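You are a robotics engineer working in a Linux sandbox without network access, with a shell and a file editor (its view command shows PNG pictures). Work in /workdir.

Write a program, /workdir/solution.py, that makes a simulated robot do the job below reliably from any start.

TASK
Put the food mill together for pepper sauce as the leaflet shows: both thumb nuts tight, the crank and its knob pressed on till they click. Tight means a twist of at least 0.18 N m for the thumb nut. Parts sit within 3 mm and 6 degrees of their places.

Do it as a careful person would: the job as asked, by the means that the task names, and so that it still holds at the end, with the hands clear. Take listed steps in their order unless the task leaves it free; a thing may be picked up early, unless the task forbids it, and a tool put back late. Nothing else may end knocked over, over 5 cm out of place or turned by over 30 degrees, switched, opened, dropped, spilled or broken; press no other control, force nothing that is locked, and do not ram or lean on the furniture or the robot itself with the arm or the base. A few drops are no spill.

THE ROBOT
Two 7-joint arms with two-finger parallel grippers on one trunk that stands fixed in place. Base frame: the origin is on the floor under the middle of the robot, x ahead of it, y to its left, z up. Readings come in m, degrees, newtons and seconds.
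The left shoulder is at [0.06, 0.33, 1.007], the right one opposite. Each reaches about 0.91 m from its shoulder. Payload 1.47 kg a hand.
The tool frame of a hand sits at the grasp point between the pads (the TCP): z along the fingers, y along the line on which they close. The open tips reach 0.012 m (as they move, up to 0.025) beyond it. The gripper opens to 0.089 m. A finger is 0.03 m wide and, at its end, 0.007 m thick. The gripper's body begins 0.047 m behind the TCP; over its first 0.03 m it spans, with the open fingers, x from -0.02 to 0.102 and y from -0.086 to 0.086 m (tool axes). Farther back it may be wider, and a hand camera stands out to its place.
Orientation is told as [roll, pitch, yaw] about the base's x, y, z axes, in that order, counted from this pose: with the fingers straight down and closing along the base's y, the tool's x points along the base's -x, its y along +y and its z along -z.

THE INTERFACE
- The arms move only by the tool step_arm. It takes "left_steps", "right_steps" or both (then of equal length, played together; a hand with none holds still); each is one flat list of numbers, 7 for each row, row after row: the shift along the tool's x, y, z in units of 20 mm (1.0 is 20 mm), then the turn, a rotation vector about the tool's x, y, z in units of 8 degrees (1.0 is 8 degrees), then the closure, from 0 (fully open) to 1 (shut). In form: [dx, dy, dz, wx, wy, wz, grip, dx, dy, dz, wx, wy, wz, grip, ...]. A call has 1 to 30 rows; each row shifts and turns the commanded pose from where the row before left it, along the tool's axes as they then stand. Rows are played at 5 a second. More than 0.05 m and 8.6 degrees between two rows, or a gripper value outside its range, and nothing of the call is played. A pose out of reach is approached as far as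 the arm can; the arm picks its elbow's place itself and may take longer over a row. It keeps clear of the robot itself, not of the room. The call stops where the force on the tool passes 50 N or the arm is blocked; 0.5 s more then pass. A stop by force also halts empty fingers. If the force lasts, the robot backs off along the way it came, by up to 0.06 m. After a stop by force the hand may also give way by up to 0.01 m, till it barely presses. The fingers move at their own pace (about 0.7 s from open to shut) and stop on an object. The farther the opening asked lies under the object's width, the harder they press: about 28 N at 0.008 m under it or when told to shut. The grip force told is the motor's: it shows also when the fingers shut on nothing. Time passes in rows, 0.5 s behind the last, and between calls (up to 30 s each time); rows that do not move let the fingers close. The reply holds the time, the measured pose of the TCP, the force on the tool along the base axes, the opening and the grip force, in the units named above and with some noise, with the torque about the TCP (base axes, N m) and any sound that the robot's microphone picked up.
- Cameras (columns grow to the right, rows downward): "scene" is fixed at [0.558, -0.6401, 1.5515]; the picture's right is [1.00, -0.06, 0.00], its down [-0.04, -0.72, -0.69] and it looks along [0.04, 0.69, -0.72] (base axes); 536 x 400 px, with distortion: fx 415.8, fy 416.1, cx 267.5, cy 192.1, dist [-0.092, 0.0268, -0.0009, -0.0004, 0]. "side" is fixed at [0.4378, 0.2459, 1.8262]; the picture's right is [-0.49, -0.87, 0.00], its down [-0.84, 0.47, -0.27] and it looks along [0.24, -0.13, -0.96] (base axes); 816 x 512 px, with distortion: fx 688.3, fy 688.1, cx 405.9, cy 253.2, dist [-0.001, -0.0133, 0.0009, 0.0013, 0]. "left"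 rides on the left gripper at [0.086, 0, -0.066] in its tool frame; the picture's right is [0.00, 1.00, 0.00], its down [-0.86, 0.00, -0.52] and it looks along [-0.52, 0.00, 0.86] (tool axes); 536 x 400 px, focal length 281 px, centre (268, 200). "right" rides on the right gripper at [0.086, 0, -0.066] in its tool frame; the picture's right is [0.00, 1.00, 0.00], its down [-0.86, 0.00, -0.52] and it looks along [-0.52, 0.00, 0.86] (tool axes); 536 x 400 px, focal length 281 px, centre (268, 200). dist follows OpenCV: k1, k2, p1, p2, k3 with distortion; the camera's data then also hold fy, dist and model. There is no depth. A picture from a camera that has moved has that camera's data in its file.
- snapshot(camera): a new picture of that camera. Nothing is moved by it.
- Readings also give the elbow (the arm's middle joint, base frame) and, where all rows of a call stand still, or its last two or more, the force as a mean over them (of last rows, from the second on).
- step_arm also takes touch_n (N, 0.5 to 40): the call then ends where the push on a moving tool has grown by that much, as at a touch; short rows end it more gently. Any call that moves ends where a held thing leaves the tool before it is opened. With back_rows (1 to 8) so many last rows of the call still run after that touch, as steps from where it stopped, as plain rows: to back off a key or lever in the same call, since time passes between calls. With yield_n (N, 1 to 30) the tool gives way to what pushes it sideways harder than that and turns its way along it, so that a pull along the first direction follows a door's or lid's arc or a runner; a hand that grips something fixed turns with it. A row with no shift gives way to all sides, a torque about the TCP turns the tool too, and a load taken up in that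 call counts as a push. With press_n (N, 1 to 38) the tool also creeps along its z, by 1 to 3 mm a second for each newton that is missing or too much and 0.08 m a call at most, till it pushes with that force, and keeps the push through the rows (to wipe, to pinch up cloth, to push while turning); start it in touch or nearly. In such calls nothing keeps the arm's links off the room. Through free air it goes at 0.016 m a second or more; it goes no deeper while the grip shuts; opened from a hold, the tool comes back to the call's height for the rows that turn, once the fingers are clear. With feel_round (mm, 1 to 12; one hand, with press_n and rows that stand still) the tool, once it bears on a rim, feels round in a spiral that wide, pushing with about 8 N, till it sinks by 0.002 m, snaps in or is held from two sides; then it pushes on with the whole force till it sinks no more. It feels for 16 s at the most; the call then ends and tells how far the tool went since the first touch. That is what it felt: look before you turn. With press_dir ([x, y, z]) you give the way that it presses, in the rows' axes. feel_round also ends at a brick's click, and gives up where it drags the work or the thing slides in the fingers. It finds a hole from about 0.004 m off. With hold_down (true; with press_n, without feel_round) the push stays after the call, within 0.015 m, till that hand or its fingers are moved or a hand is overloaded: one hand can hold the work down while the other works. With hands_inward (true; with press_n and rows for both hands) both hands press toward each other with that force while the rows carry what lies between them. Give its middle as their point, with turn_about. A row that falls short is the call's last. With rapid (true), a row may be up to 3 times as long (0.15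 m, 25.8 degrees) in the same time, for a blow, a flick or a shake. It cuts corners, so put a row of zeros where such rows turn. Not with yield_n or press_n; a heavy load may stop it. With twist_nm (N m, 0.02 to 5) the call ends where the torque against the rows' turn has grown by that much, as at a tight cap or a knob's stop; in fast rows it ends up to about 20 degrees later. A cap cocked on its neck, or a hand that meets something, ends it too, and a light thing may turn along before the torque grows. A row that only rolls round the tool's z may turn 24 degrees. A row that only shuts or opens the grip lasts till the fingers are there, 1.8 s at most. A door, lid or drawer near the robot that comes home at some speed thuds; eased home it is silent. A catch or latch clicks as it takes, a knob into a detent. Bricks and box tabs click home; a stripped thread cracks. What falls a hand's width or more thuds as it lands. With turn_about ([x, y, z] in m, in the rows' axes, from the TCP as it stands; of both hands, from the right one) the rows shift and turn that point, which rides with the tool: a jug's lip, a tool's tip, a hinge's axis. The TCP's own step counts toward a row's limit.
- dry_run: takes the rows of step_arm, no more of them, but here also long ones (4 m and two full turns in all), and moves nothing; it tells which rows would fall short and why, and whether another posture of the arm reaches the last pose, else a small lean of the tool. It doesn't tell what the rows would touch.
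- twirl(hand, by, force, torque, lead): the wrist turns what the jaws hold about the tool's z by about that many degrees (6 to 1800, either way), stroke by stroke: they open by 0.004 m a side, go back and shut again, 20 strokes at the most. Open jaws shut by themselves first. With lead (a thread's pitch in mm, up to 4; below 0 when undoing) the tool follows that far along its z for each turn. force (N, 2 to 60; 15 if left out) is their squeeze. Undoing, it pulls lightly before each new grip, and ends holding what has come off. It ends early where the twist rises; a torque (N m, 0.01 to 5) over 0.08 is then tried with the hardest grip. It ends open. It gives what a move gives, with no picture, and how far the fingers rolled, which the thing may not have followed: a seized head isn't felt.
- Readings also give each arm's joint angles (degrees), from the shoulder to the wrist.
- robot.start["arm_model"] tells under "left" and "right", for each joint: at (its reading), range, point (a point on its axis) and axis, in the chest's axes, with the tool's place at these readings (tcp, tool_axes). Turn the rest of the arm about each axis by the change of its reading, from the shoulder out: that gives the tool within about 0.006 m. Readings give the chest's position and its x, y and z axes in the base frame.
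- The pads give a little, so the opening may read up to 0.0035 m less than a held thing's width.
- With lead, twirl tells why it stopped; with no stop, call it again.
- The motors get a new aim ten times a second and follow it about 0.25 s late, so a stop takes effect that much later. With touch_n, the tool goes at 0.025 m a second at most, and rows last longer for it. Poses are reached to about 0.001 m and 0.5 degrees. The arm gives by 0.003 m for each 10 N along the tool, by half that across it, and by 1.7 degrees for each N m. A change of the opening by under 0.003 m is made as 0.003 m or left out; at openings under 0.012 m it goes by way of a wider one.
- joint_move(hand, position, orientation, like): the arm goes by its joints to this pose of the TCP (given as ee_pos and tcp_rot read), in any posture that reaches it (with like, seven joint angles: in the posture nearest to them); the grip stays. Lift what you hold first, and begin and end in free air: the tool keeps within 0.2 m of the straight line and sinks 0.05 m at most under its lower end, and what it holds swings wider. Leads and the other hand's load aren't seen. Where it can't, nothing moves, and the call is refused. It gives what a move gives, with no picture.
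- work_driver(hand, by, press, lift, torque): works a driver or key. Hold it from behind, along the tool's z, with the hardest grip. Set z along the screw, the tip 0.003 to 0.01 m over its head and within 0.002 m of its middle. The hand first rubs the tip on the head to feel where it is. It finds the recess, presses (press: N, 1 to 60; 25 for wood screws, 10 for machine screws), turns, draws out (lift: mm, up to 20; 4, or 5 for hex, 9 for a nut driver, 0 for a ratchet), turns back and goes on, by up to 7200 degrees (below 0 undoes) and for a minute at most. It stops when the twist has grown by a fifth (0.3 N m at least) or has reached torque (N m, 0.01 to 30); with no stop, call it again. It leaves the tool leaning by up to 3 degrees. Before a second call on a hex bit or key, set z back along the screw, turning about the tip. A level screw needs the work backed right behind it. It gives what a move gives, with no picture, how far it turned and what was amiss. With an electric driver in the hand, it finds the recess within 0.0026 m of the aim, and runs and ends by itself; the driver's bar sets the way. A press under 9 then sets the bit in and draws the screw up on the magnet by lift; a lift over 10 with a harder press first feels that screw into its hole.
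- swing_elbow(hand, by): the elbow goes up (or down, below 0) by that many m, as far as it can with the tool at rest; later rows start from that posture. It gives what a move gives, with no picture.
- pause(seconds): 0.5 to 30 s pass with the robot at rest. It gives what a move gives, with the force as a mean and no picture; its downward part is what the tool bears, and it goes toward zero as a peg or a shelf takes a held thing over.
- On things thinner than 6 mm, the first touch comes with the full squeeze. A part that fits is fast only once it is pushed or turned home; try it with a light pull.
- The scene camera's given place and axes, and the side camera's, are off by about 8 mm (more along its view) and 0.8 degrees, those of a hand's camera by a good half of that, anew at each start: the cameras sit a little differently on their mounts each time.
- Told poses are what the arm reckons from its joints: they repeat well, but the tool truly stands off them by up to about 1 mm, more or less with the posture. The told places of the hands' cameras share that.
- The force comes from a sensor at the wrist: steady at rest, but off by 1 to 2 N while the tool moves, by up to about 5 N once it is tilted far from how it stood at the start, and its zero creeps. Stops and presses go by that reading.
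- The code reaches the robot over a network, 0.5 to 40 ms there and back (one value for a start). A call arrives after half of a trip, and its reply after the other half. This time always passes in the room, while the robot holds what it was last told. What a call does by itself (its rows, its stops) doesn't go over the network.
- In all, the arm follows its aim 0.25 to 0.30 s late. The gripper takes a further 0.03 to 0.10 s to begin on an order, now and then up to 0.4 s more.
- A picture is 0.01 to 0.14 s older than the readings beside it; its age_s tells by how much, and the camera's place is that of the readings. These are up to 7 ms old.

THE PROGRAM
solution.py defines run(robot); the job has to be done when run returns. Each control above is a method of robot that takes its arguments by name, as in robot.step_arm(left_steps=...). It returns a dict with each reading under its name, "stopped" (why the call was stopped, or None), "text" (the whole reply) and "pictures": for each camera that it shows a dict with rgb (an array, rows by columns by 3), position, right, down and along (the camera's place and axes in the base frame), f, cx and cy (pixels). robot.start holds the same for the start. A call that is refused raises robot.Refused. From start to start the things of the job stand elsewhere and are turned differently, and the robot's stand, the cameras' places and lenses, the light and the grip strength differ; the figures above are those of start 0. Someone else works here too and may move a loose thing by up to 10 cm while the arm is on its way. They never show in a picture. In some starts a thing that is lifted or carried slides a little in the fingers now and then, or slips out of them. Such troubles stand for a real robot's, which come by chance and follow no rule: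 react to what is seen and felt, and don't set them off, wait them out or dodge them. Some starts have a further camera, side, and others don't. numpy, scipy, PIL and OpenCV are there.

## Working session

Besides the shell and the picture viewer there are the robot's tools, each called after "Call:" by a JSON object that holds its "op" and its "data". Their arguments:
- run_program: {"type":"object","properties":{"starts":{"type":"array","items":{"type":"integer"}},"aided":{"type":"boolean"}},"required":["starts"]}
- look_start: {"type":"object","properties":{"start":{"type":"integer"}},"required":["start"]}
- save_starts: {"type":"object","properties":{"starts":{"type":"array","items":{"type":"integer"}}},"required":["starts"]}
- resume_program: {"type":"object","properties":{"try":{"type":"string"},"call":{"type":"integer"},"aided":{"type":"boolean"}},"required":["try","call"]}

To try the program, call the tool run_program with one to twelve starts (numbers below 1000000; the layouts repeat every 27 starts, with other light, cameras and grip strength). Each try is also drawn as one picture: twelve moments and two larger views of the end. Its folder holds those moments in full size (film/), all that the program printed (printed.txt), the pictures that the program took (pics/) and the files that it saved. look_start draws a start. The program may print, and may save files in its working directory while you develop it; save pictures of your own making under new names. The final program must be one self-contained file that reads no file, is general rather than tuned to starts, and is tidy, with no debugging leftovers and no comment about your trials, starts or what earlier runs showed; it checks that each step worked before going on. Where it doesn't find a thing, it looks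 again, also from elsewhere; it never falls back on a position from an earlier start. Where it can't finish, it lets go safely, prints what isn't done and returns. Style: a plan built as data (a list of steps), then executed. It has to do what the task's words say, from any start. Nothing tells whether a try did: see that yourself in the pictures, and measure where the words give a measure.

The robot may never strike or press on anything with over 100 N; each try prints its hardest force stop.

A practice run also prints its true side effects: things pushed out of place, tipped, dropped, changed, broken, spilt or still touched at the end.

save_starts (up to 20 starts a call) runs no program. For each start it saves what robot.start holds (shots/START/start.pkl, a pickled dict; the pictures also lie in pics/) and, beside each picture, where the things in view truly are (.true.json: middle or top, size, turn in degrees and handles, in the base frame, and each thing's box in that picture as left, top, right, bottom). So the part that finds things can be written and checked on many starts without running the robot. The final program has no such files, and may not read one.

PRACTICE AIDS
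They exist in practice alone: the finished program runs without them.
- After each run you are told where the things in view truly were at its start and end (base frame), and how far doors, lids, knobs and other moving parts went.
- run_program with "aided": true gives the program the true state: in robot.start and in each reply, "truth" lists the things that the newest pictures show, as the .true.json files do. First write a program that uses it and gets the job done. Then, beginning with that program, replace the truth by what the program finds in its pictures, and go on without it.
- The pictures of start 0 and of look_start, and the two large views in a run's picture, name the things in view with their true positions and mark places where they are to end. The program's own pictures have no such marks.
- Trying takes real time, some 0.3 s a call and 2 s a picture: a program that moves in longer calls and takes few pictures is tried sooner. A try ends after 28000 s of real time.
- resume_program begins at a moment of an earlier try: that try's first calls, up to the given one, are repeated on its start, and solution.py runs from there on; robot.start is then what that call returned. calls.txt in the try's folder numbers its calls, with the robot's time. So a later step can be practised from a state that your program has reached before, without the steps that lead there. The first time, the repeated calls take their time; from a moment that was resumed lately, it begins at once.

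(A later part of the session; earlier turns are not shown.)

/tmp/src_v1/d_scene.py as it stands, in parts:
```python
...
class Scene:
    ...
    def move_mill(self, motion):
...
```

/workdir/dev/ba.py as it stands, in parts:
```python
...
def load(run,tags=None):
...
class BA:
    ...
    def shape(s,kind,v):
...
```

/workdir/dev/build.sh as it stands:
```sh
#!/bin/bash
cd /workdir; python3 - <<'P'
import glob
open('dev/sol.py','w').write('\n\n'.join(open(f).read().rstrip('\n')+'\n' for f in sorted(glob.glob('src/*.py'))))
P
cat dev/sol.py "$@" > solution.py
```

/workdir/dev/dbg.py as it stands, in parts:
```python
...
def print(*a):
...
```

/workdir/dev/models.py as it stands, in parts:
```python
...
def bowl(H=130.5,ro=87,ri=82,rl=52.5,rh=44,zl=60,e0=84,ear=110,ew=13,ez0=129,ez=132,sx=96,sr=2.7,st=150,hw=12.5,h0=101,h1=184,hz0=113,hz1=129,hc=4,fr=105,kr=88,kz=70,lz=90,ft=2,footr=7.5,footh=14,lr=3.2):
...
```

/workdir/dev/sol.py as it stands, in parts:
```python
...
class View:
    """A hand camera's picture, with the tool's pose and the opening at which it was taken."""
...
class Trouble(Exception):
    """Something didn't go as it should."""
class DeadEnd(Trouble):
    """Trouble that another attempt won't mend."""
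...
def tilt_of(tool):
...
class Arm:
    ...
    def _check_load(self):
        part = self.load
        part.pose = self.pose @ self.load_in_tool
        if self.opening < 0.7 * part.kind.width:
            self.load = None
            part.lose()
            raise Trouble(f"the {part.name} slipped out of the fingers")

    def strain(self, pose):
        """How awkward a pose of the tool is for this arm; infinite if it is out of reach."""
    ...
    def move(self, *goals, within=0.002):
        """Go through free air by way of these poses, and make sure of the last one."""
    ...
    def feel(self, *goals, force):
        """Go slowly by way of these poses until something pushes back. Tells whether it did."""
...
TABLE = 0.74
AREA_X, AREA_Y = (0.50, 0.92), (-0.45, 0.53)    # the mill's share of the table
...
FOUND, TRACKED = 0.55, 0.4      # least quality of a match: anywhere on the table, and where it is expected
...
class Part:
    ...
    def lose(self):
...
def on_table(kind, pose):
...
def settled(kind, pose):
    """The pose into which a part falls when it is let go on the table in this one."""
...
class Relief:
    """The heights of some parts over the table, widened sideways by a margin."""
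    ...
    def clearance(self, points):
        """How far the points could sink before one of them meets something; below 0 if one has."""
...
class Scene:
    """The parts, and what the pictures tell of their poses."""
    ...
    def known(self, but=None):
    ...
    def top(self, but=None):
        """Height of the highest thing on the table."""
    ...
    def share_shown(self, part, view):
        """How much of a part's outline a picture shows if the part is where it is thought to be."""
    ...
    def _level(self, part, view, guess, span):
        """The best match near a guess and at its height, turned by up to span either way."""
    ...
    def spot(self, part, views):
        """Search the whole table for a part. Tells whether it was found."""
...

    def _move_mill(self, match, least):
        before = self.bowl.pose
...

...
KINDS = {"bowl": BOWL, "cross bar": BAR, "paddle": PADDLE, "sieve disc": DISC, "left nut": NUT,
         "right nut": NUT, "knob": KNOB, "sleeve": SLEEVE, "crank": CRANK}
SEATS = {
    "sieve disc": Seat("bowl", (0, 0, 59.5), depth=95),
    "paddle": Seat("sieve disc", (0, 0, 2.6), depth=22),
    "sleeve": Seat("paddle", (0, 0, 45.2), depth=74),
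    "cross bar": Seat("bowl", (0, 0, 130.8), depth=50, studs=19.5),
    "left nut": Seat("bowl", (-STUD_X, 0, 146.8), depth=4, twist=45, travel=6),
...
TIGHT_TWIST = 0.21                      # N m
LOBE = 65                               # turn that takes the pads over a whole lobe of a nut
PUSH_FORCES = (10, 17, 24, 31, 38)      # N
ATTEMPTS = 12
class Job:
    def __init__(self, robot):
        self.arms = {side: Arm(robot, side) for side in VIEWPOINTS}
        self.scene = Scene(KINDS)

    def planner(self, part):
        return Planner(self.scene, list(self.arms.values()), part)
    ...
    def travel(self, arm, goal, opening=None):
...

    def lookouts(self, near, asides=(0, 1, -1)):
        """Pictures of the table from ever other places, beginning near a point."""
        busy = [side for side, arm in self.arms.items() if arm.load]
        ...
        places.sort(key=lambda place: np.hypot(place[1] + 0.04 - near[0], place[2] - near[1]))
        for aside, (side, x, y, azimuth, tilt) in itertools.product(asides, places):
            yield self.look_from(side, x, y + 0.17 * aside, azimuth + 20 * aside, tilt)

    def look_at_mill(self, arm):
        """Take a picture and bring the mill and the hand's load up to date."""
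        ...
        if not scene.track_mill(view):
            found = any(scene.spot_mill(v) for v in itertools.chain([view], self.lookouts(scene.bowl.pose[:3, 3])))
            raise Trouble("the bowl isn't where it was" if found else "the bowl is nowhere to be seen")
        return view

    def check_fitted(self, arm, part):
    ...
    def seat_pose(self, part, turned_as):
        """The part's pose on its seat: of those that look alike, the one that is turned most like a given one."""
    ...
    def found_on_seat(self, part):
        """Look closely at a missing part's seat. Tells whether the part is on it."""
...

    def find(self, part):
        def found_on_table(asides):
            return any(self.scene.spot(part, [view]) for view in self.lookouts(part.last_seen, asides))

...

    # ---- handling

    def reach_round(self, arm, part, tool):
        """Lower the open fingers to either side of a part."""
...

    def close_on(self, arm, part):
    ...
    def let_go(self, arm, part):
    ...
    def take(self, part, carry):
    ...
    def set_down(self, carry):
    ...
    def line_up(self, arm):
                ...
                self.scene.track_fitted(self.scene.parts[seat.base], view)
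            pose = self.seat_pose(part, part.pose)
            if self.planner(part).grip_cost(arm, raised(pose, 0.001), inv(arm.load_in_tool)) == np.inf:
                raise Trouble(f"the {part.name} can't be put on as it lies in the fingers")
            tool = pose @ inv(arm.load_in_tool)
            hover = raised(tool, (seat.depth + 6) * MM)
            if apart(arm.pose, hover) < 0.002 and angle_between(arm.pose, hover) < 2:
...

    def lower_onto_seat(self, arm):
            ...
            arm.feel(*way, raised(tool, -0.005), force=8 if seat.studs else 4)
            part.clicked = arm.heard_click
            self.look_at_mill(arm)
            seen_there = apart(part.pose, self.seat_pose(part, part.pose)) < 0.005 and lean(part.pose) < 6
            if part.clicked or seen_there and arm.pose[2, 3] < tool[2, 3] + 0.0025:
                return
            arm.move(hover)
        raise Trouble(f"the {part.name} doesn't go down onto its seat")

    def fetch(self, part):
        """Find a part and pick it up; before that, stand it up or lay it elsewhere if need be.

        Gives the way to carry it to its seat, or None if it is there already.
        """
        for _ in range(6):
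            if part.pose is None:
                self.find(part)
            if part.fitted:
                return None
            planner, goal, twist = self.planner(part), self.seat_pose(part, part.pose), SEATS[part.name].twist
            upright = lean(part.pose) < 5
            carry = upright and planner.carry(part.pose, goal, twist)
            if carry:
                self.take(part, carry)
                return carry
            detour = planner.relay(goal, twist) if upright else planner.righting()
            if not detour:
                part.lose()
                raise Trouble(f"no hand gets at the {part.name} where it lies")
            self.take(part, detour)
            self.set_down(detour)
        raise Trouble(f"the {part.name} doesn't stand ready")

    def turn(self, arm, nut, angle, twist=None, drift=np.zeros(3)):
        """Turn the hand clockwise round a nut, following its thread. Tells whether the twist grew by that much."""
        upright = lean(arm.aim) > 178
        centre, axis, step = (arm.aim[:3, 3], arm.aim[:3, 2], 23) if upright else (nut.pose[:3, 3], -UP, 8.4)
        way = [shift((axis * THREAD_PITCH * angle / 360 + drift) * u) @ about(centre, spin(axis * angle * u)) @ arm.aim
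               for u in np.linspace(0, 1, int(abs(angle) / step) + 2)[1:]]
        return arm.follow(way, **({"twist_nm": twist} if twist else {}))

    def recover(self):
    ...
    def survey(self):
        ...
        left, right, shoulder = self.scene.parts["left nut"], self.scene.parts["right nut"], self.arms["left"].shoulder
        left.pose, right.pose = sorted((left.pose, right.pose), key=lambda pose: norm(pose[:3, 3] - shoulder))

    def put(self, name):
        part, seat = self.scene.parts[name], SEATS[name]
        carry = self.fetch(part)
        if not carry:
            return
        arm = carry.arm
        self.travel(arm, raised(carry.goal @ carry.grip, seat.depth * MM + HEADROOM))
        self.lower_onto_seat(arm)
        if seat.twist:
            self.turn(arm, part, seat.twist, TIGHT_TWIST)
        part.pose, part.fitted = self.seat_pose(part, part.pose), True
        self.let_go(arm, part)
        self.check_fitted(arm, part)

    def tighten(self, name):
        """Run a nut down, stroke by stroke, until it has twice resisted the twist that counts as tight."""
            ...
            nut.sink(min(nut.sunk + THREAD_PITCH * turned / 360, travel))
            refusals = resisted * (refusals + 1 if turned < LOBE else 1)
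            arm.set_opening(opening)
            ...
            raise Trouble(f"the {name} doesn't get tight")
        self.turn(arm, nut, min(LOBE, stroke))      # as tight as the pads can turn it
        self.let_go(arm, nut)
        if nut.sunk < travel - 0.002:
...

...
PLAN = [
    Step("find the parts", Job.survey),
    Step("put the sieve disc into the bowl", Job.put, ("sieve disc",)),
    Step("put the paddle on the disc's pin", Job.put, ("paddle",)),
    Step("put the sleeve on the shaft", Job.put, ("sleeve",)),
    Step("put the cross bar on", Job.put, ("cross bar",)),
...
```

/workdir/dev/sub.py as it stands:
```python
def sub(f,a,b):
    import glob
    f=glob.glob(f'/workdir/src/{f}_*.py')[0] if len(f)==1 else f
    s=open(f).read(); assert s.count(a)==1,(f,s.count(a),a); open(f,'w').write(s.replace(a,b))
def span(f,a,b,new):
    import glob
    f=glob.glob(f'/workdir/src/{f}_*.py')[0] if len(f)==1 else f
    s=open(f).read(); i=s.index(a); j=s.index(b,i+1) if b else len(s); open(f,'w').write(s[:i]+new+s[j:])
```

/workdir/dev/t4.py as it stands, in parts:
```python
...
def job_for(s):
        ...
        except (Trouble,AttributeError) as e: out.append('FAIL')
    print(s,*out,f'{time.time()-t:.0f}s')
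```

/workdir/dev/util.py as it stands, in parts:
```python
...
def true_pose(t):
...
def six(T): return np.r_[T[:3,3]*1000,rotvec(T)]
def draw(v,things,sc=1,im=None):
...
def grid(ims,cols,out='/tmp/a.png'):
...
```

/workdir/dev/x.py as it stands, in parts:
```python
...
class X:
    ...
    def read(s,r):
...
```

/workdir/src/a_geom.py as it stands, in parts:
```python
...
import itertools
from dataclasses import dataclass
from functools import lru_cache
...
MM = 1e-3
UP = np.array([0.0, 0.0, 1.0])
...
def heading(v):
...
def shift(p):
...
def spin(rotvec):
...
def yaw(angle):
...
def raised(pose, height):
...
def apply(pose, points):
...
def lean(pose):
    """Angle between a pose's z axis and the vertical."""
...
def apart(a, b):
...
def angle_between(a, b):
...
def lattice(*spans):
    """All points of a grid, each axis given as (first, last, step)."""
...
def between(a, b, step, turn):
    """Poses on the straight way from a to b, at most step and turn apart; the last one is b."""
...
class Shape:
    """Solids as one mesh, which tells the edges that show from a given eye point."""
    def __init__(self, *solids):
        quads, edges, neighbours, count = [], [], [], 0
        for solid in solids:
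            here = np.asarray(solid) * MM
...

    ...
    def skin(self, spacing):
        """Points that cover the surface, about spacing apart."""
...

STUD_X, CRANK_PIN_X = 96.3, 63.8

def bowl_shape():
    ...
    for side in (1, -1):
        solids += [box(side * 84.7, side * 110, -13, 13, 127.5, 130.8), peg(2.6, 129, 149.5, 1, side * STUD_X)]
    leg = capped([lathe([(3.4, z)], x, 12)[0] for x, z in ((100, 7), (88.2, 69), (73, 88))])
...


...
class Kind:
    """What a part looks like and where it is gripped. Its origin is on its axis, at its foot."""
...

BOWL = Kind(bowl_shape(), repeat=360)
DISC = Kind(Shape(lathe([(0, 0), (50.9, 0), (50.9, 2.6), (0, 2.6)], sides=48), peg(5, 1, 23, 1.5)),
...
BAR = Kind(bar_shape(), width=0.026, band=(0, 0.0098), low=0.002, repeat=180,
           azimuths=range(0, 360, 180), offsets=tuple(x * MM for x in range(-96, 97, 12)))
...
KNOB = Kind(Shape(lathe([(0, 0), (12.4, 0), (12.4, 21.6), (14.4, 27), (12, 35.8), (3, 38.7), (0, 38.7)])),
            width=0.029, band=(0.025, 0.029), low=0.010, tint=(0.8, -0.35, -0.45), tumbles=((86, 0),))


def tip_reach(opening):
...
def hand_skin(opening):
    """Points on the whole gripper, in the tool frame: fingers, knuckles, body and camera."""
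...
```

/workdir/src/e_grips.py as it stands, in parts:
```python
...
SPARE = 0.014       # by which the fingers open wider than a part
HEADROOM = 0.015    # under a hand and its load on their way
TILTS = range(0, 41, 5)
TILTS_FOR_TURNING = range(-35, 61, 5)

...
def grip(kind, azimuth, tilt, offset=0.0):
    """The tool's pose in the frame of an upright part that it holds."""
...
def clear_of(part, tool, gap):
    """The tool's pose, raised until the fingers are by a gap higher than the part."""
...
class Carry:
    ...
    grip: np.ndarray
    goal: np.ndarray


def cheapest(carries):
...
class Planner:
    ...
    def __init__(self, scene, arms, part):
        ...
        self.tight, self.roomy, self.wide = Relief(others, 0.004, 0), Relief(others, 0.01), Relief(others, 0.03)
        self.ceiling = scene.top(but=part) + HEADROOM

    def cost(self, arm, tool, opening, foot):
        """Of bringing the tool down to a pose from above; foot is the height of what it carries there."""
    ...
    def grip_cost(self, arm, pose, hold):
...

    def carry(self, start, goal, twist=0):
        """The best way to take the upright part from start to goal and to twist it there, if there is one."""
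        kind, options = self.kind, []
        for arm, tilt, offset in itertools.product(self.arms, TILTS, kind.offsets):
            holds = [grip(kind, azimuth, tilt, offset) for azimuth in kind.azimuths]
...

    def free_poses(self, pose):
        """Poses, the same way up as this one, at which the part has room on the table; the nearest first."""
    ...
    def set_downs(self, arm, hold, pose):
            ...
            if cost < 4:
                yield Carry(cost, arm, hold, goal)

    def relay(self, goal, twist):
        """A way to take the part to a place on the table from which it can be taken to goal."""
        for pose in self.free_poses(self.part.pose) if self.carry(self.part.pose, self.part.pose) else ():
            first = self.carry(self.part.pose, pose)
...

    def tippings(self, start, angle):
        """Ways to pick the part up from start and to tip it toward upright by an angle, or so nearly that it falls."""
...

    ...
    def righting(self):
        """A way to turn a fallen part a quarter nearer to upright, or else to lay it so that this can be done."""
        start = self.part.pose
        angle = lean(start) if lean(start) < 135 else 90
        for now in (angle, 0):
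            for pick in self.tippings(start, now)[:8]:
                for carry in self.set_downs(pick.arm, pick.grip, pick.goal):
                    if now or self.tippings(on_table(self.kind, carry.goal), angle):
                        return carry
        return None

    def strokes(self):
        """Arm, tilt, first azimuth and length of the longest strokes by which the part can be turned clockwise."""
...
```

View /tmp/a.png

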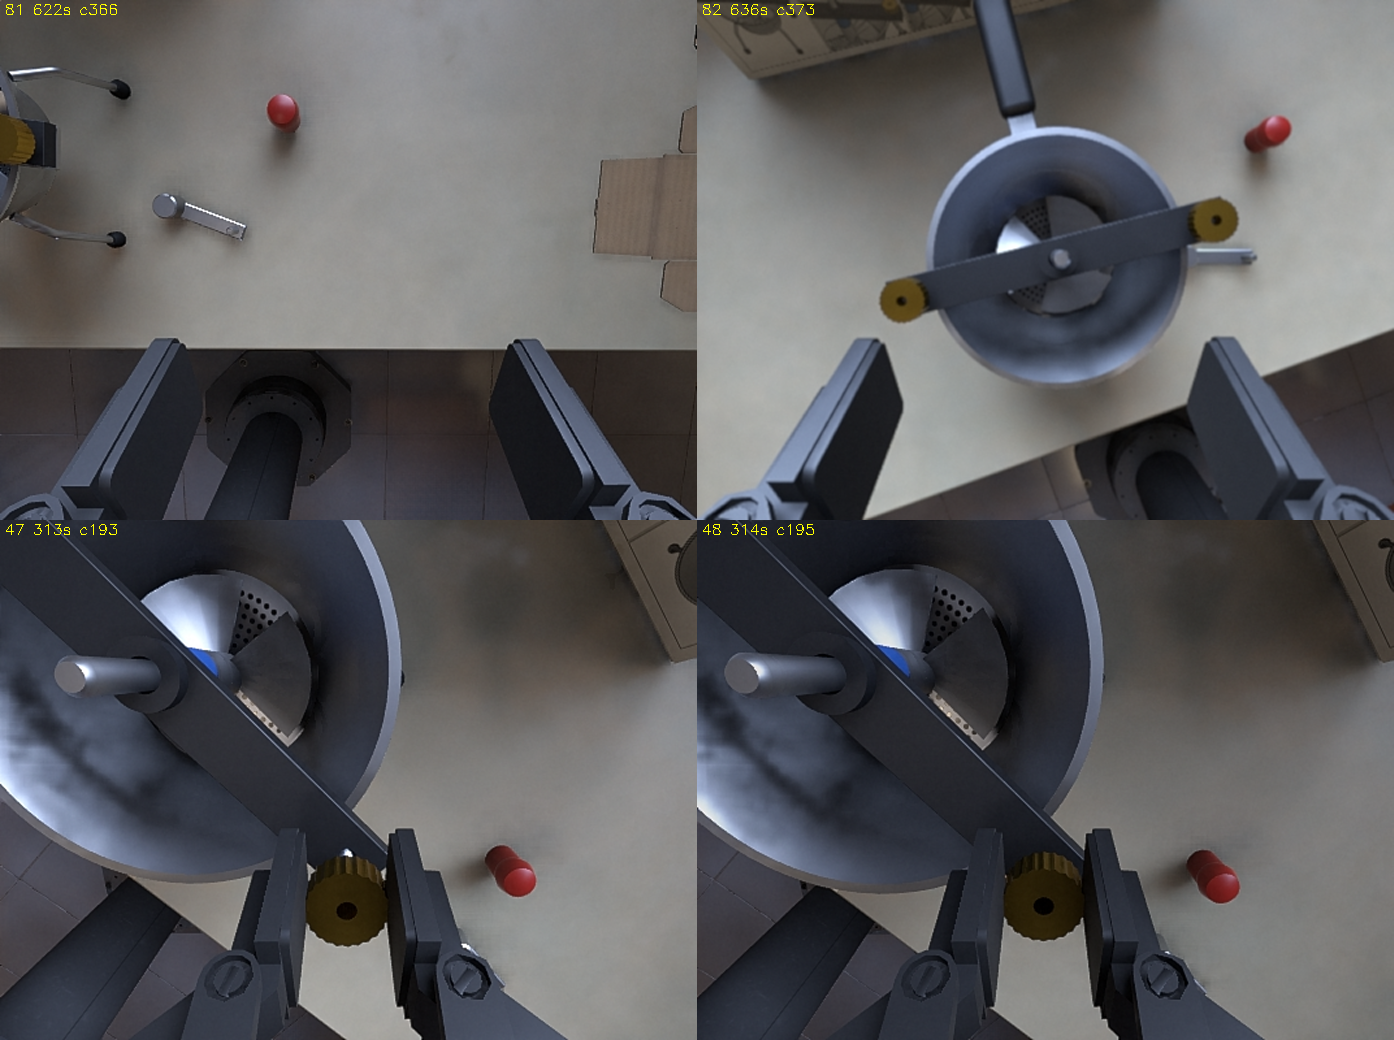

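```bash
cd /workdir/dev
cat util.py; python3 - <<'P'
import json,glob,collections,numpy as np
d=collections.defaultdict(list)
for f in glob.glob('/workdir/shots/*/pics/*.true.json'):
    for t in json.load(open(f))['things']:
        d[t['name']].append([*t.get('centre',t.get('top',[0,0,0])),t.get('yaw',0) or 0,*t.get('size',[0,0,0])])
for k,v in d.items():
    v=np.array(v)
    if 'gift' not in k: print(k,len(v),v.min(0)[:4],v.max(0))
P
```

```text
import sys; sys.path.insert(0,'/workdir/dev')
from sol import *
import pickle,glob,time
np.set_printoptions(precision=2,suppress=True,linewidth=170)
NAMES={'food mill bowl':'bowl','sieve disc':'disc','mill paddle':'paddle','spacer sleeve':'sleeve','cross bar':'bar','thumb nut':'nut','mill crank':'crank','crank knob':'knob'}
SHAPES=dict(bowl=BOWL.shape,disc=DISC.shape,paddle=PADDLE.shape,sleeve=SLEEVE.shape,bar=BAR.shape,nut=NUT.shape,crank=CRANK.shape,knob=KNOB.shape)
def true_pose(t):
    k=NAMES[t['name']]; T=shift([*t['centre'][:2],t['foot_top_z'][0]])@yaw(t['yaw'])
    return k,T@shift({'bowl':[0,-.0485,0],'crank':[-.0305,0,0]}.get(k,[0,0,0]))
def six(T): return np.r_[T[:3,3]*1000,rotvec(T)]
def draw(v,things,sc=1,im=None):
    if im is None: im=cv2.resize(np.clip(v.image,0,255).astype(np.uint8)[:,:,::-1],None,fx=sc,fy=sc,interpolation=cv2.INTER_CUBIC)
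    for sh,T in things:
        eye=apply(inv(T),v.camera[:3,3]); P,D=sh.outline(eye,4*norm(eye)/v.focal)
        for p in v.pixels(apply(T,P)): cv2.circle(im,tuple(int(x) for x in np.round(np.clip((p+.5)*sc-.5,-1e4,1e4)*16)),10,(0,255,0),-1,cv2.LINE_AA,4)
    return im
def grid(ims,cols,out='/tmp/a.png'):
    ims=list(ims)
    while len(ims)%cols: ims.append(ims[0]*0)
    cv2.imwrite(out,np.vstack([np.hstack(ims[i:i+cols]) for i in range(0,len(ims),cols)]))
food mill bowl 108 [ 6.89e-01  8.10e-02  8.15e-01 -9.70e+01] [  0.788   0.111   0.815 -81.      0.22    0.271   0.15 ]
sieve disc 108 [   0.57     0.281    0.751 -180.   ] [6.40e-01 3.40e-01 7.51e-01 1.80e+02 1.02e-01 1.02e-01 2.30e-02]
mill paddle 108 [   0.732    0.288    0.799 -117.   ] [  0.824   0.335   0.799 -60.      0.096   0.096   0.118]
spacer sleeve 108 [   0.535    0.289    0.751 -175.   ] [7.82e-01 4.31e-01 7.51e-01 1.79e+02 2.10e-02 2.10e-02 2.20e-02]
cross bar 108 [ 0.628 -0.082  0.748 -8.   ] [ 0.72  -0.05   0.748  7.     0.22   0.026  0.017]
thumb nut 216 [   0.533   -0.273    0.748 -180.   ] [ 6.97e-01 -5.00e-03  7.48e-01  1.79e+02  2.70e-02  2.70e-02  1.60e-02]
mill crank 108 [   0.61    -0.225    0.751 -125.   ] [ 7.67e-01 -1.39e-01  7.51e-01 -6.30e+01  8.40e-02  2.30e-02  2.30e-02]
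crank knob 108 [   0.651   -0.188    0.759 -179.   ] [ 8.25e-01 -6.50e-02  7.59e-01  1.80e+02  2.90e-02  2.90e-02  3.90e-02]
jar lid 8 [   0.598    0.659    0.757 -180.   ] [5.98e-01 6.59e-01 7.57e-01 1.80e+02 1.03e-01 1.03e-01 3.40e-02]
rubber bung 8 [   0.618    0.549    0.753 -180.   ] [6.18e-01 5.49e-01 7.53e-01 1.80e+02 3.10e-02 3.10e-02 2.60e-02]
```

View /workdir/start0/pics/000_side.png

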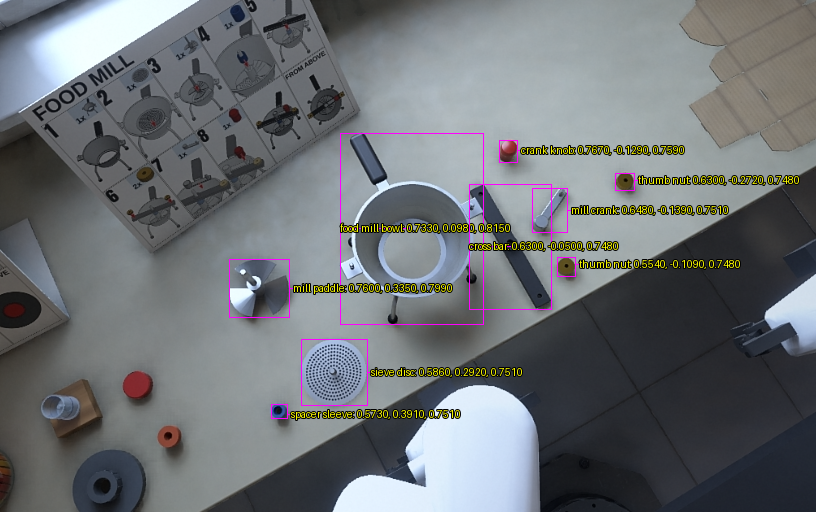

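```bash
cd /workdir/dev; python3 - <<'P'
from sub import *
sub('a','from dataclasses import dataclass','from dataclasses import dataclass, replace')
sub('a','''        quads, edges, neighbours, count = [], [], [], 0
''','''        self.solids = solids
        quads, edges, neighbours, count = [], [], [], 0
''')
sub('a','STUD_X, CRANK_PIN_X = 96.3, 63.8','STUD_X, EAR_Z, CRANK_PIN_X = 96.3, 130.8, 63.8')
sub('a','127.5, 130.8)','127.5, EAR_Z)')
sub('a','BOWL = Kind(bowl_shape(), repeat=360)','''BOWL = Kind(bowl_shape(), width=0.026, band=(0.1275, 0.1308), low=0.11, repeat=360,
            azimuths=range(0, 360, 180), offsets=(-0.1085, 0.1085))''')
sub('a','''tumbles=((86, 0),))
''','''tumbles=((86, 0),))
BOWL_WITH_BAR = replace(BOWL, shape=Shape(*BOWL.shape.solids, *(solid + UP * EAR_Z for solid in BAR.shape.solids)))
''')
sub('f','(0, 0, 130.8)','(0, 0, EAR_Z)')
span('d','    def _move_mill(self',None,'''    def move_mill(self, pose):
        """Give the bowl a new pose, along with all that is fitted to it."""
        motion = pose @ inv(self.bowl.pose)
        for part in self.known():
            if part.fitted:
                part.pose = motion @ part.pose

    def _bare_mill(self):
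        """A scene of the bowl alone; the bar, once it is on, counts as a piece of it."""
        bare = Scene({"bowl": BOWL_WITH_BAR if self.parts["cross bar"].fitted else BOWL})
        bare.bowl.pose = on_table(BOWL, self.bowl.pose)
        return bare

    def track_mill(self, view):
        """Correct the pose of the bowl and of all that is fitted to it. False if the picture shows that it is gone."""
        scene = self._bare_mill()
        scene.parts.update({p.name: p for p in self.known(but=self.bowl) if not (p.fitted and p.kind is BAR)})
        if scene.share_shown(scene.bowl, view) < 0.15:
            return True
        match = scene._level(scene.bowl, view, scene.bowl.pose, 6)
        if match.quality >= TRACKED:
            self.move_mill(match.pose)
        return match.quality >= TRACKED

    def spot_mill(self, view):
        """Search the whole table for the bowl with all that is fitted to it. Tells whether it was found."""
        scene = self._bare_mill()
        found = scene.spot(scene.bowl, [view])
        if found:
            self.move_mill(scene.bowl.pose)
        return found
''')
P
cd ..; bash dev/build.sh dev/dbg.py; cd dev; cat >> util.py <<'E'
def replay(v):
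    """scene and view as they stood when logged view v was taken"""
    sc=Scene(KINDS)
    for n,(p,f) in v['parts'].items(): sc.parts[n].pose,sc.parts[n].fitted=p,f
    return sc,View(v['pic'],v['opening'],v['mount'])
E
python3 - <<'P'
from util import *
for r in (17,9,5):
  log=pickle.load(open(f'/workdir/runs/019_start{r}/log.pkl','rb')); R=[]
  for i,v in enumerate(log):
    if not v['parts']['cross bar'][1]: continue
    b=[t for t in v['truth'] if t['name']=='food mill bowl']
    if not b: continue
    T=true_pose(b[0])[1]; sc,view=replay(v); s0=sc.share_shown(sc.bowl,view)
    m0=sc._level(sc.bowl,view,on_table(BOWL,sc.bowl.pose),6)
    s=sc._bare_mill(); s.parts.update({p.name: p for p in sc.known(but=sc.bowl) if not (p.fitted and p.kind is BAR)}); s1=s.share_shown(s.bowl,view)
    m1=s._level(s.bowl,view,s.bowl.pose,6)
    e=lambda m: 99 if m.pose is None else norm((apply(m.pose,[[.0963,0,0],[-.0963,0,0]])-apply(T,[[.0963,0,0],[-.0963,0,0]]))[:,:2],axis=1).max()*1000
    R.append([i,s0,m0.quality,e(m0),s1,m1.quality,e(m1)])
  R=np.array(R); print(r,'median',np.median(R,0),'min',R.min(0),'max',R.max(0))
  if r==17: print(R[(R[:,0]>=44)&(R[:,0]<=50)])
P
```

```text
17 median [59.    0.34  0.76  1.64  0.43  0.7   1.11] min [27.    0.    0.    0.54  0.    0.    0.28] max [91.    0.63  0.96 99.    0.8   0.77 99.  ]
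[[44.    0.36  0.66  0.55  0.4   0.63  0.74]
 [45.    0.    0.   99.    0.    0.   99.  ]
 [46.    0.29  0.96  1.21  0.44  0.7   0.79]
 [47.    0.26  0.93  1.34  0.42  0.7   0.68]
 [48.    0.24  0.93  4.04  0.39  0.69  0.64]
 [49.    0.26  0.39  4.34  0.41  0.5   2.43]
 [50.    0.43  0.68  0.6   0.43  0.69  0.63]]
9 median [53.    0.36  0.8   2.97  0.42  0.71  1.46] min [24.    0.    0.    0.2   0.    0.    0.36] max [82.    0.61  0.95 99.    0.71  0.85 99.  ]
5 median [50.5   0.36  0.81  1.28  0.45  0.78  1.3 ] min [24.    0.    0.    0.44  0.    0.    0.45] max [77.    0.6   0.91 99.    0.73  0.84 99.  ]
```

```bash
cd /workdir/dev; grep -B12 "v49 track_held" ../runs/019_start17/dbg.txt | cut -c1-140; sed -n 192,199p ../runs/019_start17/calls.txt | cut -c1-260; python3 - <<'P'
from util import *
log=pickle.load(open(f'/workdir/runs/019_start17/log.pkl','rb')); ims=[]
for i in (48,49):
    v=log[i]; sc,view=replay(v); b=[t for t in v['truth'] if t['name']=='food mill bowl'][0]; print(b['centre'],b['yaw'],b['tilt'],six(v['pose']),six(view.tool),v['pic'].get('age_s'))
    ims.append(draw(view,[(BOWL_WITH_BAR.shape,true_pose(b)[1])],1.4))
grid(ims,2)
P
```

```text
288   v44 track_fitted left nut q0.74/1.00 e[0.8 1.4 0.1] 0.0s
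293 c181 done: tighten the left thumb nut
293 take right nut right tilt15>15 az30>45 from[551 -225 740] to[693 2 887] lean0>0 cost0.5
302   v45 track_loose right nut q0.88/1.00 e[-0.1 -0.3 -0.1] 0.1s
305   c188 r {'touch_n': 6} [555.4 -222.5 770.9] F [0.2 -0.3 0.0] Mz 0.02 w 0.0405 0.0
311   v46 track_held right nut q0.78/0.66 e[-0.2 0.0 -0.4] 0.1s
311   v46 track_mill bowl q0.96/0.20 e[-0.8 -0.1 -0.7] a-0.5 0.1s
313   v47 track_held right nut q0.81/0.68 e[0.1 -0.1 -0.9] 0.1s
313   v47 track_mill bowl q0.93/0.20 e[-0.9 -0.3 -0.8] a-0.4 0.1s
314   c194 r {'touch_n': 4} [696.5 5.3 920.5] F [0.0 0.0 0.4] Mz 0.02 w 0.0261 28.2 stopped in row 5 (right hand): touch
314   v48 track_held right nut q0.80/0.66 e[-0.4 0.1 -0.1] 0.1s
314   v48 track_mill bowl q-1.00/-1.00  0.0s
316   v49 track_held right nut q0.80/0.67 e[0.1 -0.2 -0.4] 0.1s
192 312.6 s step_arm
193 312.6 s snapshot
194 314.5 s step_arm
195 314.5 s snapshot
196 315.6 s step_arm
197 315.6 s snapshot
198 324.4 s step_arm
199 325.4 s step_arm
[0.744, 0.097, 0.815] -91.0 0 [ 696.5     5.3   920.5  -159.88  -66.22  -20.91] [ 696.12    5.44  920.39 -159.93  -66.12  -21.06] 0.113
[0.744, 0.095, 0.815] -91.0 0 [ 697.3     5.1   926.9  -159.91  -66.1   -20.71] [ 696.83    5.28  926.34 -160.02  -66.01  -20.71] 0.109
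```

View /tmp/a.png

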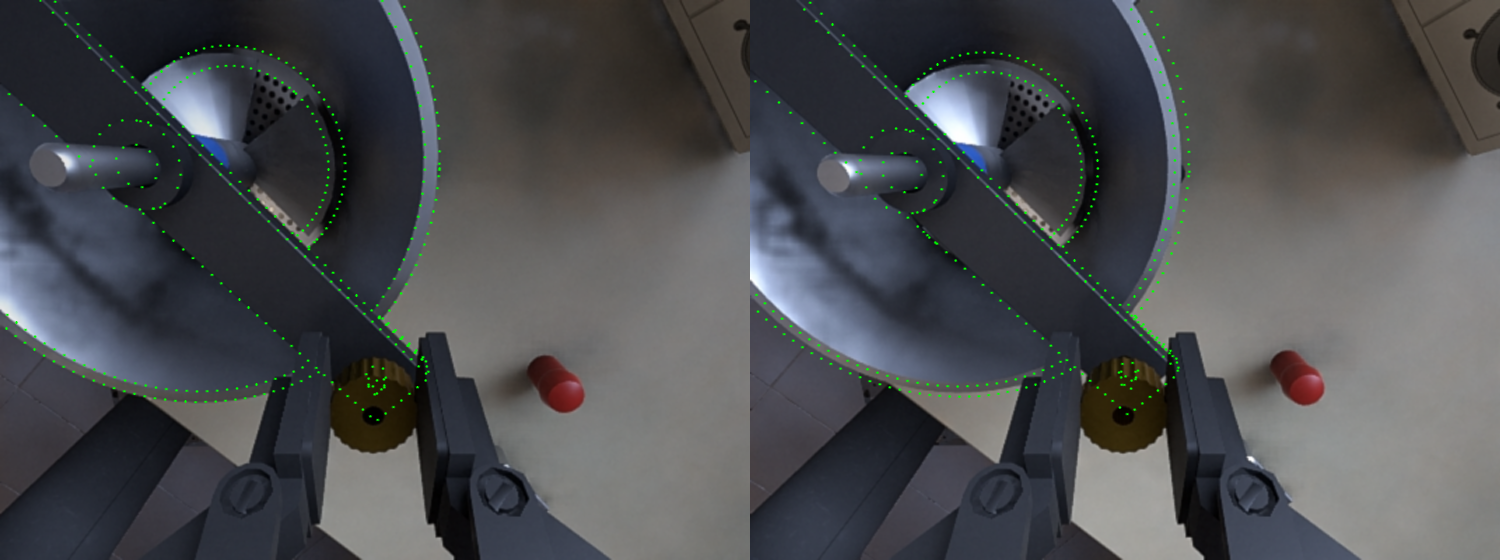

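```bash
cd /workdir/dev; python3 - <<'P'
from sub import *
# ---- planner
sub('e','''    goal: np.ndarray
''','''    goal: np.ndarray
    detour: bool = False    # the goal is on the table
''')
sub('e','''        self.ceiling = scene.top(but=part) + HEADROOM
''','''        self.loose = [other for other in others if not other.fitted]
        self.ceiling = scene.top(but=part) + HEADROOM
''')
sub('e','''    def carry(self, start, goal, twist=0):''','''    def carry(self, start, goal, twist=0, tilts=TILTS):''')
sub('e','itertools.product(self.arms, TILTS, kind.offsets):','itertools.product(self.arms, tilts, kind.offsets):')
sub('e','yield Carry(cost, arm, hold, goal)','yield Carry(cost, arm, hold, goal, detour=True)')
span('e','''        for pose in self.free_poses(self.part.pose) if''','''    def tippings''','''        start = self.part.pose
        for pose in self.free_poses(start) if self.carry(start, start, tilts=ALL_TILTS) else ():
            onward = self.carry(pose, goal, twist)
            first = onward and onward.cost < 5 and self.carry(start, pose, tilts=ALL_TILTS)
            if first:
                return replace(first, detour=True)
        return None

''')
s=open('/workdir/src/e_grips.py').read().replace('TILTS_FOR_TURNING','ALL_TILTS'); open('/workdir/src/e_grips.py','w').write(s)
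sub('e','''    def strokes(self):''','''    def slides(self, goals):
        """Ways to slide the bowl, held by an ear, to those of the goals to which its way over the table is free."""
        start, loose = self.part.pose, Relief(self.loose, 0.004)
        holds = [grip(BOWL, *how) for how in itertools.product(BOWL.azimuths, TILTS, BOWL.offsets)]
        picks = cheapest(Carry(self.cost(arm, start @ hold, BOWL.width + SPARE, TABLE + BOWL.low), arm, hold, start)
                         for arm, hold in itertools.product(self.arms, holds))
        for goal in goals:
            lifted = raised(goal, self.ceiling - TABLE - BOWL.low)
            for carry in cheapest(Carry(pick.cost + pick.arm.strain(lifted @ pick.grip), pick.arm, pick.grip, goal)
                                  for pick in picks)[:1]:
                bulk = np.r_[BOWL.shape.skin(0.006), apply(carry.grip, hand_skin(BOWL.width))]
                swept = np.concatenate([apply(pose, bulk) for pose in between(start, goal, 0.01, 5)])
                if swept[:, 0].min() > AREA_X[0] + 0.025 and loose.clearance(swept) > -0.003:
                    yield carry

    def strokes(self):''')
# ---- job
sub('f','''        self.scene = Scene(KINDS)
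''','''        self.scene = Scene(KINDS)
        self.mill_place = None
''')
sub('f','''            found = any(scene.spot_mill(v) for v in itertools.chain([view], self.lookouts(scene.bowl.pose[:3, 3])))
            raise Trouble("the bowl isn't where it was" if found else "the bowl is nowhere to be seen")
''','''            found = any(scene.spot_mill(view) for view in self.lookouts(scene.bowl.pose[:3, 3], (1, 0, -1)))
            raise Trouble("the bowl isn't where it was" if found else "the bowl is nowhere to be seen")
''')
sub('f','def lookouts(self, near, asides=(0, 1, -1)):','def lookouts(self, near, inwards):')
sub('f','''        """Pictures of the table from ever other places, beginning near a point."""''','''        """Pictures from the viewpoints, nearest to a point first, moved inward (1), outward (-1) or not (0)."""''')
sub('f','''        for aside, (side, x, y, azimuth, tilt) in itertools.product(asides, places):
''','''        for inward, (side, x, y, azimuth, tilt) in itertools.product(inwards, places):
            aside = -inward * np.sign(y)
''')
span('f','''        def found_on_table(asides):''','''    # ---- handling''','''        def found_on_table(inward):
            return self.scene.spot(part, list(self.lookouts(part.last_seen, [inward])))

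        if not (found_on_table(0) or part.strayed and self.found_on_seat(part) or any(map(found_on_table, (1, -1)))):
            raise DeadEnd(f"the {part.name} is nowhere to be seen")

''')
sub('f','''            part.lose()
            raise Trouble(f"the fingers didn't get hold''','''            part.strayed = True
            raise Trouble(f"the fingers didn't get hold''')
sub('f','''            pose = self.seat_pose(part, part.pose)
            if self.planner(part).grip_cost(arm, raised(pose, 0.001), inv(arm.load_in_tool)) == np.inf:
                raise Trouble(f"the {part.name} can't be put on as it lies in the fingers")
            tool = pose @ inv(arm.load_in_tool)
''','''            tool = self.seat_pose(part, part.pose) @ inv(arm.load_in_tool)
            if Relief(self.scene.known(but=part), 0.002).clearance(apply(tool, hand_skin(part.kind.width))) < -MM:
                raise Trouble(f"the {part.name} can't be put on as it lies in the fingers")
''')
span('f','''            part.clicked = arm.heard_click
            self.look_at_mill(arm)''','''    def turn(self''','''            part.clicked = arm.heard_click
            if seat.twist:
                self.turn(arm, part, seat.twist, TIGHT_TWIST, drift=-0.0015 * UP)
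            self.look_at_mill(arm)
            seen_there = apart(part.pose, self.seat_pose(part, part.pose)) < 0.005 and lean(part.pose) < 6
            if part.clicked or seen_there and arm.pose[2, 3] < tool[2, 3] + 0.003:
                return
            if seat.twist:
                self.turn(arm, part, -seat.twist)
            arm.move(hover)
        raise Trouble(f"the {part.name} doesn't go down onto its seat")

    def slide_mill(self, carry):
        arm, bowl = carry.arm, self.scene.bowl
        self.travel(arm, clear_of(bowl, bowl.pose @ carry.grip, 0.03), BOWL.width + SPARE)
        self.look_at_mill(arm)
        self.reach_round(arm, bowl, bowl.pose @ carry.grip)
        self.close_on(arm, bowl)
        arm.feel(carry.goal @ carry.grip, force=15)
        reached = arm.pose @ inv(carry.grip)
        self.scene.move_mill(on_table(BOWL, shift(reached[:3, 3]) @ yaw(heading(reached[:3, 0]))))
        self.let_go(arm, bowl)
        self.look_at_mill(arm)

    def restore_mill(self):
        """Slide the mill back to its place if it has left it."""
        bowl = self.scene.bowl
        if apart(bowl.pose, self.mill_place) > 0.025 or angle_between(bowl.pose, self.mill_place) > 15:
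            for carry in self.planner(bowl).slides([self.mill_place]):
                self.slide_mill(carry)

    def next_move(self, part):
        """How to carry a loose part to its seat; failing that, how to stand it up or to lay it elsewhere."""
        planner, goal, twist = self.planner(part), self.seat_pose(part, part.pose), SEATS[part.name].twist
        if lean(part.pose) > 5:
            return planner.righting()
        return planner.carry(part.pose, goal, twist) or planner.relay(goal, twist)

    def room_for(self, part):
        """How to slide the mill away from a part, by no more than it takes for a hand to get at that part."""
        scene, start = self.scene, self.scene.bowl.pose
        goals = [shift(move) @ start for move in sorted(lattice((-0.12, 0, 0.04), (-0.24, 0.24, 0.04), (0, 0, 1)), key=norm)]
        least = max(apart(start, part.pose) + 0.02, 0.15)
        for carry in self.planner(scene.bowl).slides(goal for goal in goals if apart(goal, part.pose) > least):
            scene.move_mill(carry.goal)
            helps = self.next_move(part)
            scene.move_mill(start)
            if helps:
                return carry
        part.lose()
        raise Trouble(f"no hand gets at the {part.name} where it lies")

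    def fetch(self, part):
        """Find a part and pick it up; before that, make room, stand it up or lay it elsewhere if need be.

        Gives the way to carry it to its seat, or None if it is there already.
        """
        for _ in range(8):
            if part.pose is None:
                self.find(part)
            if part.fitted:
                return None
            carry = self.next_move(part)
            if not carry:
                self.slide_mill(self.room_for(part))
                continue
            self.take(part, carry)
            if not carry.detour:
                return carry
            self.set_down(carry)
        raise Trouble(f"the {part.name} doesn't stand ready")

''')
span('f','''        carry = self.fetch(part)
        if not carry:''','''    def tighten''','''        carry = self.fetch(part)
        if carry:
            arm = carry.arm
            self.travel(arm, raised(carry.goal @ carry.grip, seat.depth * MM + HEADROOM))
            self.lower_onto_seat(arm)
            part.pose, part.fitted = self.seat_pose(part, part.pose), True
            self.let_go(arm, part)
            self.check_fitted(arm, part)
        self.restore_mill()

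''')
sub('f','''        left.pose, right.pose = sorted((left.pose, right.pose), key=lambda pose: norm(pose[:3, 3] - shoulder))
''','''        left.pose, right.pose = sorted((left.pose, right.pose), key=lambda pose: norm(pose[:3, 3] - shoulder))
        self.mill_place = self.scene.bowl.pose
''')
sub('f','''        self.turn(arm, nut, min(LOBE, stroke))      # as tight as the pads can turn it
''','''        bowl_before = self.scene.bowl.pose
        for _ in range(2):      # on until the pads slip or the bowl turns along
            if angle_between(bowl_before, self.scene.bowl.pose) < 2:
                self.turn(arm, nut, 25)
                self.look_at_mill(arm)
''')
sub('f','''LOBE = 65                               # turn that takes the pads over a whole lobe of a nut
''','')
sub('f','turned < LOBE','turned < 55')
P
cd ..; bash dev/build.sh dev/dbg.py; cd dev; cat > t5.py <<'E'
"""Monte Carlo: can a fallen part be got at?  t5.py n seed"""
from t4 import *
import collections
rng=np.random.default_rng(int(sys.argv[2])); order=[s.arguments[0] for s in PLAN if s.action is Job.put]; C=collections.Counter()
for k in range(int(sys.argv[1])):
    s=rng.integers(27); name=rng.choice(sys.argv[3:] or ['sleeve','left nut','right nut','crank','knob']); j=job_for(s); j.mill_place=j.scene.bowl.pose
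    for n in order[:order.index(name)]:
        p=j.scene.parts[n]; p.pose=j.seat_pose(p,p.pose); p.fitted=True
    p=j.scene.parts[name]; kind=p.kind; a,b=p.pose[:3,3].copy(),j.scene.bowl.pose[:3,3]
    rests=[(0,0),*kind.tumbles]; tip,side=rests[rng.integers(len(rests))]
    low=np.concatenate([apply(o.pose,o.kind.shape.skin(.004)) for o in j.scene.known(but=p)]); low=low[low[:,2]<TABLE+.03]
    while True:
        place=a+(b-a)*rng.uniform(0,.7)+rng.normal(size=3)*[.06,.06,0]
        pose=on_table(kind,shift(place)@yaw(rng.uniform(0,360))@spin([0,tip,0])@yaw(-side)); P=apply(pose,kind.shape.skin(.006))
        if P[:,0].min()>.51 and P[:,0].max()<.88 and norm(P[:,None,:2]-low[None,:,:2],axis=2).min()>.003: break
    p.pose=pose; p.strayed=True; out=[]; t=time.time(); res='LOOP'
    for _ in range(8):
        c=j.next_move(p)
        if not c:
            try: c=j.room_for(p)
            except Trouble: res='FAIL'; break
            out.append(f"slide{c.arm.side[0]}{np.round((c.goal-j.scene.bowl.pose)[:2,3]*100).astype(int)}"); j.scene.move_mill(c.goal); continue
        if not c.detour: res='ok'; break
        out.append(f"{c.arm.side[0]}{tilt_of(p.pose@c.grip):.0f}>{tilt_of(c.goal@c.grip):.0f}:L{lean(c.goal):.0f}"); p.pose=settled(kind,c.goal)
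    if res=='ok' and any('slide' in o for o in out):
        p.pose=c.goal; p.fitted=True
        if not list(j.planner(j.scene.bowl).slides([j.mill_place])): out.append('NOBACK')
    C[res]+=1
    print(res,s,name,tip,f"{heading(pose[:3,2]) if 0<tip<180 else 0:.0f}",np.round(place[:2],2),np.round((place-b)[:2]*100).astype(int),*out,f'{time.time()-t:.0f}s',flush=True)
print(C)
E
(timeout 500 python3 t5.py 35 1 > /tmp/o1 & timeout 500 python3 t5.py 35 2 > /tmp/o2; wait); cat /tmp/o1 /tmp/o2
```

```text
ok 12 right nut 180 0 [ 0.6  -0.12] [ -7 -21] r-25>60:L95 r-10>60:L20 r-5>33:L0 1s
ok 25 left nut 38 119 [ 0.62 -0.06] [ -5 -15] r35>60:L13 0s
ok 12 crank 0 0 [ 0.74 -0.11] [  7 -21] r20>20:L0 0s
ok 8 sleeve 180 0 [0.75 0.31] [11 23] l55>-35:L90 l40>40:L90 l-10>60:L20 1s
ok 7 right nut 180 0 [ 0.7  -0.08] [ -2 -18] l50>-35:L95 r10>10:L90 r-15>60:L15 1s
ok 7 left nut 90 22 [0.7  0.04] [-2 -7] slidel[0 8] l50>50:L90 l-5>60:L25 r10>48:L0 3s
FAIL 12 crank 180 0 [ 0.73 -0.12] [  5 -22] 2s
ok 23 knob 86 69 [ 0.79 -0.05] [ 13 -15] r55>55:L86 r-5>60:L21 1s
ok 14 knob 0 0 [ 0.62 -0.1 ] [ -8 -21] 0s
ok 5 crank 90 101 [ 0.66 -0.23] [ -1 -32] r-25>60:L5 0s
ok 12 left nut 90 -38 [ 0.53 -0.03] [-14 -13] r-30>60:L0 0s
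ok 17 crank 90 -62 [ 0.69 -0.01] [ -1 -10] slidel[0 8] l15>15:L90 r-25>60:L5 1s
ok 12 knob 0 0 [ 0.69 -0.2 ] [  1 -29] 0s
FAIL 17 crank 180 0 [ 0.66 -0.12] [ -4 -21] 3s
ok 15 left nut 90 137 [ 0.64 -0.22] [ -1 -32] r60>-30:L0 0s
ok 0 sleeve 180 0 [0.58 0.31] [-10  21] l-30>60:L90 l-15>60:L15 1s
ok 7 left nut 180 0 [0.58 0.07] [-14  -4] r55>-35:L90 r55>55:L90 r-15>60:L15 2s
ok 14 sleeve 90 -98 [0.66 0.32] [-4 21] l-5>60:L25 0s
ok 15 left nut 38 -75 [ 0.56 -0.05] [ -9 -14] l-5>33:L0 0s
FAIL 12 crank 180 0 [ 0.83 -0.09] [ 15 -18] 2s
ok 25 left nut 180 0 [ 0.62 -0.14] [ -6 -23] r55>-35:L90 r-15>60:L15 1s
FAIL 20 crank 180 0 [ 0.78 -0.2 ] [ 13 -30] 2s
ok 2 knob 86 111 [0.68 0.08] [ 2 -2] slider[ -4 -16] l40>-35:L11 1s
ok 10 sleeve 90 130 [0.72 0.32] [ 5 23] l45>-35:L10 0s
ok 23 crank 90 -10 [ 0.62 -0.08] [ -4 -17] slidel[0 4] r-5>60:L25 0s
ok 10 crank 90 6 [0.69 0.06] [ 3 -3] slidel[ 0 16] l15>15:L90 l-5>60:L25 3s
ok 21 left nut 38 134 [ 0.61 -0.1 ] [ -7 -21] l10>-28:L0 0s
ok 26 knob 0 0 [ 0.65 -0.08] [ -2 -18] 0s
ok 15 crank 90 -169 [ 0.77 -0.16] [ 13 -25] r10>10:L90 l50>-35:L5 0s
ok 23 knob 86 57 [ 0.73 -0.13] [  7 -23] r20>20:L86 r-5>60:L21 2s
ok 0 knob 86 162 [ 0.73 -0.2 ] [  5 -30] l40>-35:L11 0s
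ok 4 knob 86 -22 [ 0.68 -0.  ] [  3 -11] slider[-4  4] l15>15:L86 r55>-31:L0 2s
ok 23 sleeve 0 0 [0.56 0.25] [-10  16] 0s
ok 3 crank 90 12 [ 0.72 -0.17] [  3 -26] r15>15:L90 r-25>60:L5 1s
ok 0 right nut 90 78 [ 0.63 -0.22] [ -5 -32] r-30>60:L0 0s
Counter({'ok': 31, 'FAIL': 4})
ok 22 left nut 0 0 [ 0.58 -0.15] [-15 -23] 0s
ok 8 crank 90 -114 [ 0.67 -0.06] [  3 -14] r-25>60:L5 0s
ok 10 left nut 0 0 [ 0.59 -0.07] [ -7 -15] 0s
ok 5 knob 86 73 [ 0.68 -0.19] [  0 -28] r-5>60:L21 0s
ok 12 knob 86 -146 [0.69 0.01] [ 1 -8] slider[0 8] l50>-35:L1 1s
ok 18 right nut 180 0 [ 0.62 -0.02] [ -4 -11] r55>-35:L90 r40>40:L90 r-20>60:L10 2s
ok 2 crank 90 -107 [ 0.79 -0.2 ] [ 13 -30] r55>-35:L0 0s
ok 9 right nut 38 -147 [0.7  0.03] [ 2 -7] slider[0 8] l50>12:L0 1s
FAIL 2 crank 180 0 [ 0.77 -0.17] [ 11 -27] 2s
ok 10 knob 86 -179 [ 0.62 -0.29] [ -4 -38] r-10>-10:L86 r30>-35:L21 0s
ok 12 knob 86 82 [ 0.7  -0.05] [  3 -15] slider[0 4] r25>25:L86 r-20>60:L6 3s
ok 20 sleeve 180 0 [0.7  0.21] [ 4 10] l55>-35:L90 l50>50:L90 l-5>60:L25 1s
ok 2 sleeve 0 0 [0.64 0.42] [-2 32] 0s
ok 8 left nut 38 -139 [ 0.57 -0.15] [ -7 -23] r5>-33:L0 0s
ok 0 left nut 90 -83 [0.68 0.18] [0 8] slider[ 0 -8] l40>40:L90 l-10>60:L20 l-0>-35:L3 2s
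ok 24 crank 0 0 [ 0.69 -0.19] [ -5 -29] 0s
ok 6 crank 90 -137 [0.79 0.06] [14 -5] slider[0 8] l55>-35:L0 0s
ok 1 sleeve 90 -75 [0.72 0.36] [ 3 26] l-15>60:L15 0s
ok 12 right nut 180 0 [ 0.77 -0.11] [  9 -21] r50>-35:L95 r40>40:L90 r-5>60:L25 r0>38:L0 2s
ok 26 sleeve 180 0 [0.64 0.33] [-3 23] l-30>60:L90 l-20>60:L10 1s
ok 0 knob 86 42 [ 0.77 -0.12] [  8 -22] r25>25:L86 r-5>60:L21 4s
ok 18 sleeve 180 0 [0.76 0.18] [10  9] l-35>55:L90 slidel[ 0 -4] l20>20:L90 l-5>60:L25 4s
ok 17 sleeve 180 0 [0.73 0.26] [ 3 16] l55>-35:L90 l-30>-30:L90 l-5>60:L25 1s
ok 12 knob 0 0 [ 0.59 -0.13] [ -8 -22] 0s
ok 10 knob 86 -17 [ 0.77 -0.08] [ 10 -17] r25>25:L86 r-5>60:L21 3s
ok 7 sleeve 0 0 [0.61 0.36] [-10  25] 0s
ok 11 knob 86 5 [ 0.79 -0.17] [ 15 -26] r25>25:L86 r-5>60:L21 4s
FAIL 3 crank 180 0 [ 0.7  -0.04] [  0 -14] 3s
ok 16 sleeve 0 0 [0.65 0.45] [ 0 36] 0s
ok 20 knob 0 0 [ 0.61 -0.04] [ -5 -15] 0s
ok 25 crank 90 -96 [ 0.64 -0.23] [ -4 -32] r55>-35:L0 0s
ok 16 knob 0 0 [ 0.8  -0.13] [ 16 -22] 0s
ok 14 right nut 38 -144 [0.59 0.15] [-11   4] slider[ 0 -8] l30>-8:L0 1s
ok 16 right nut 38 32 [ 0.72 -0.24] [  8 -33] r5>43:L0 0s
ok 4 sleeve 90 -24 [0.79 0.29] [13 19] l20>20:L90 l-5>60:L25 2s
Counter({'ok': 33, 'FAIL': 2})
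```

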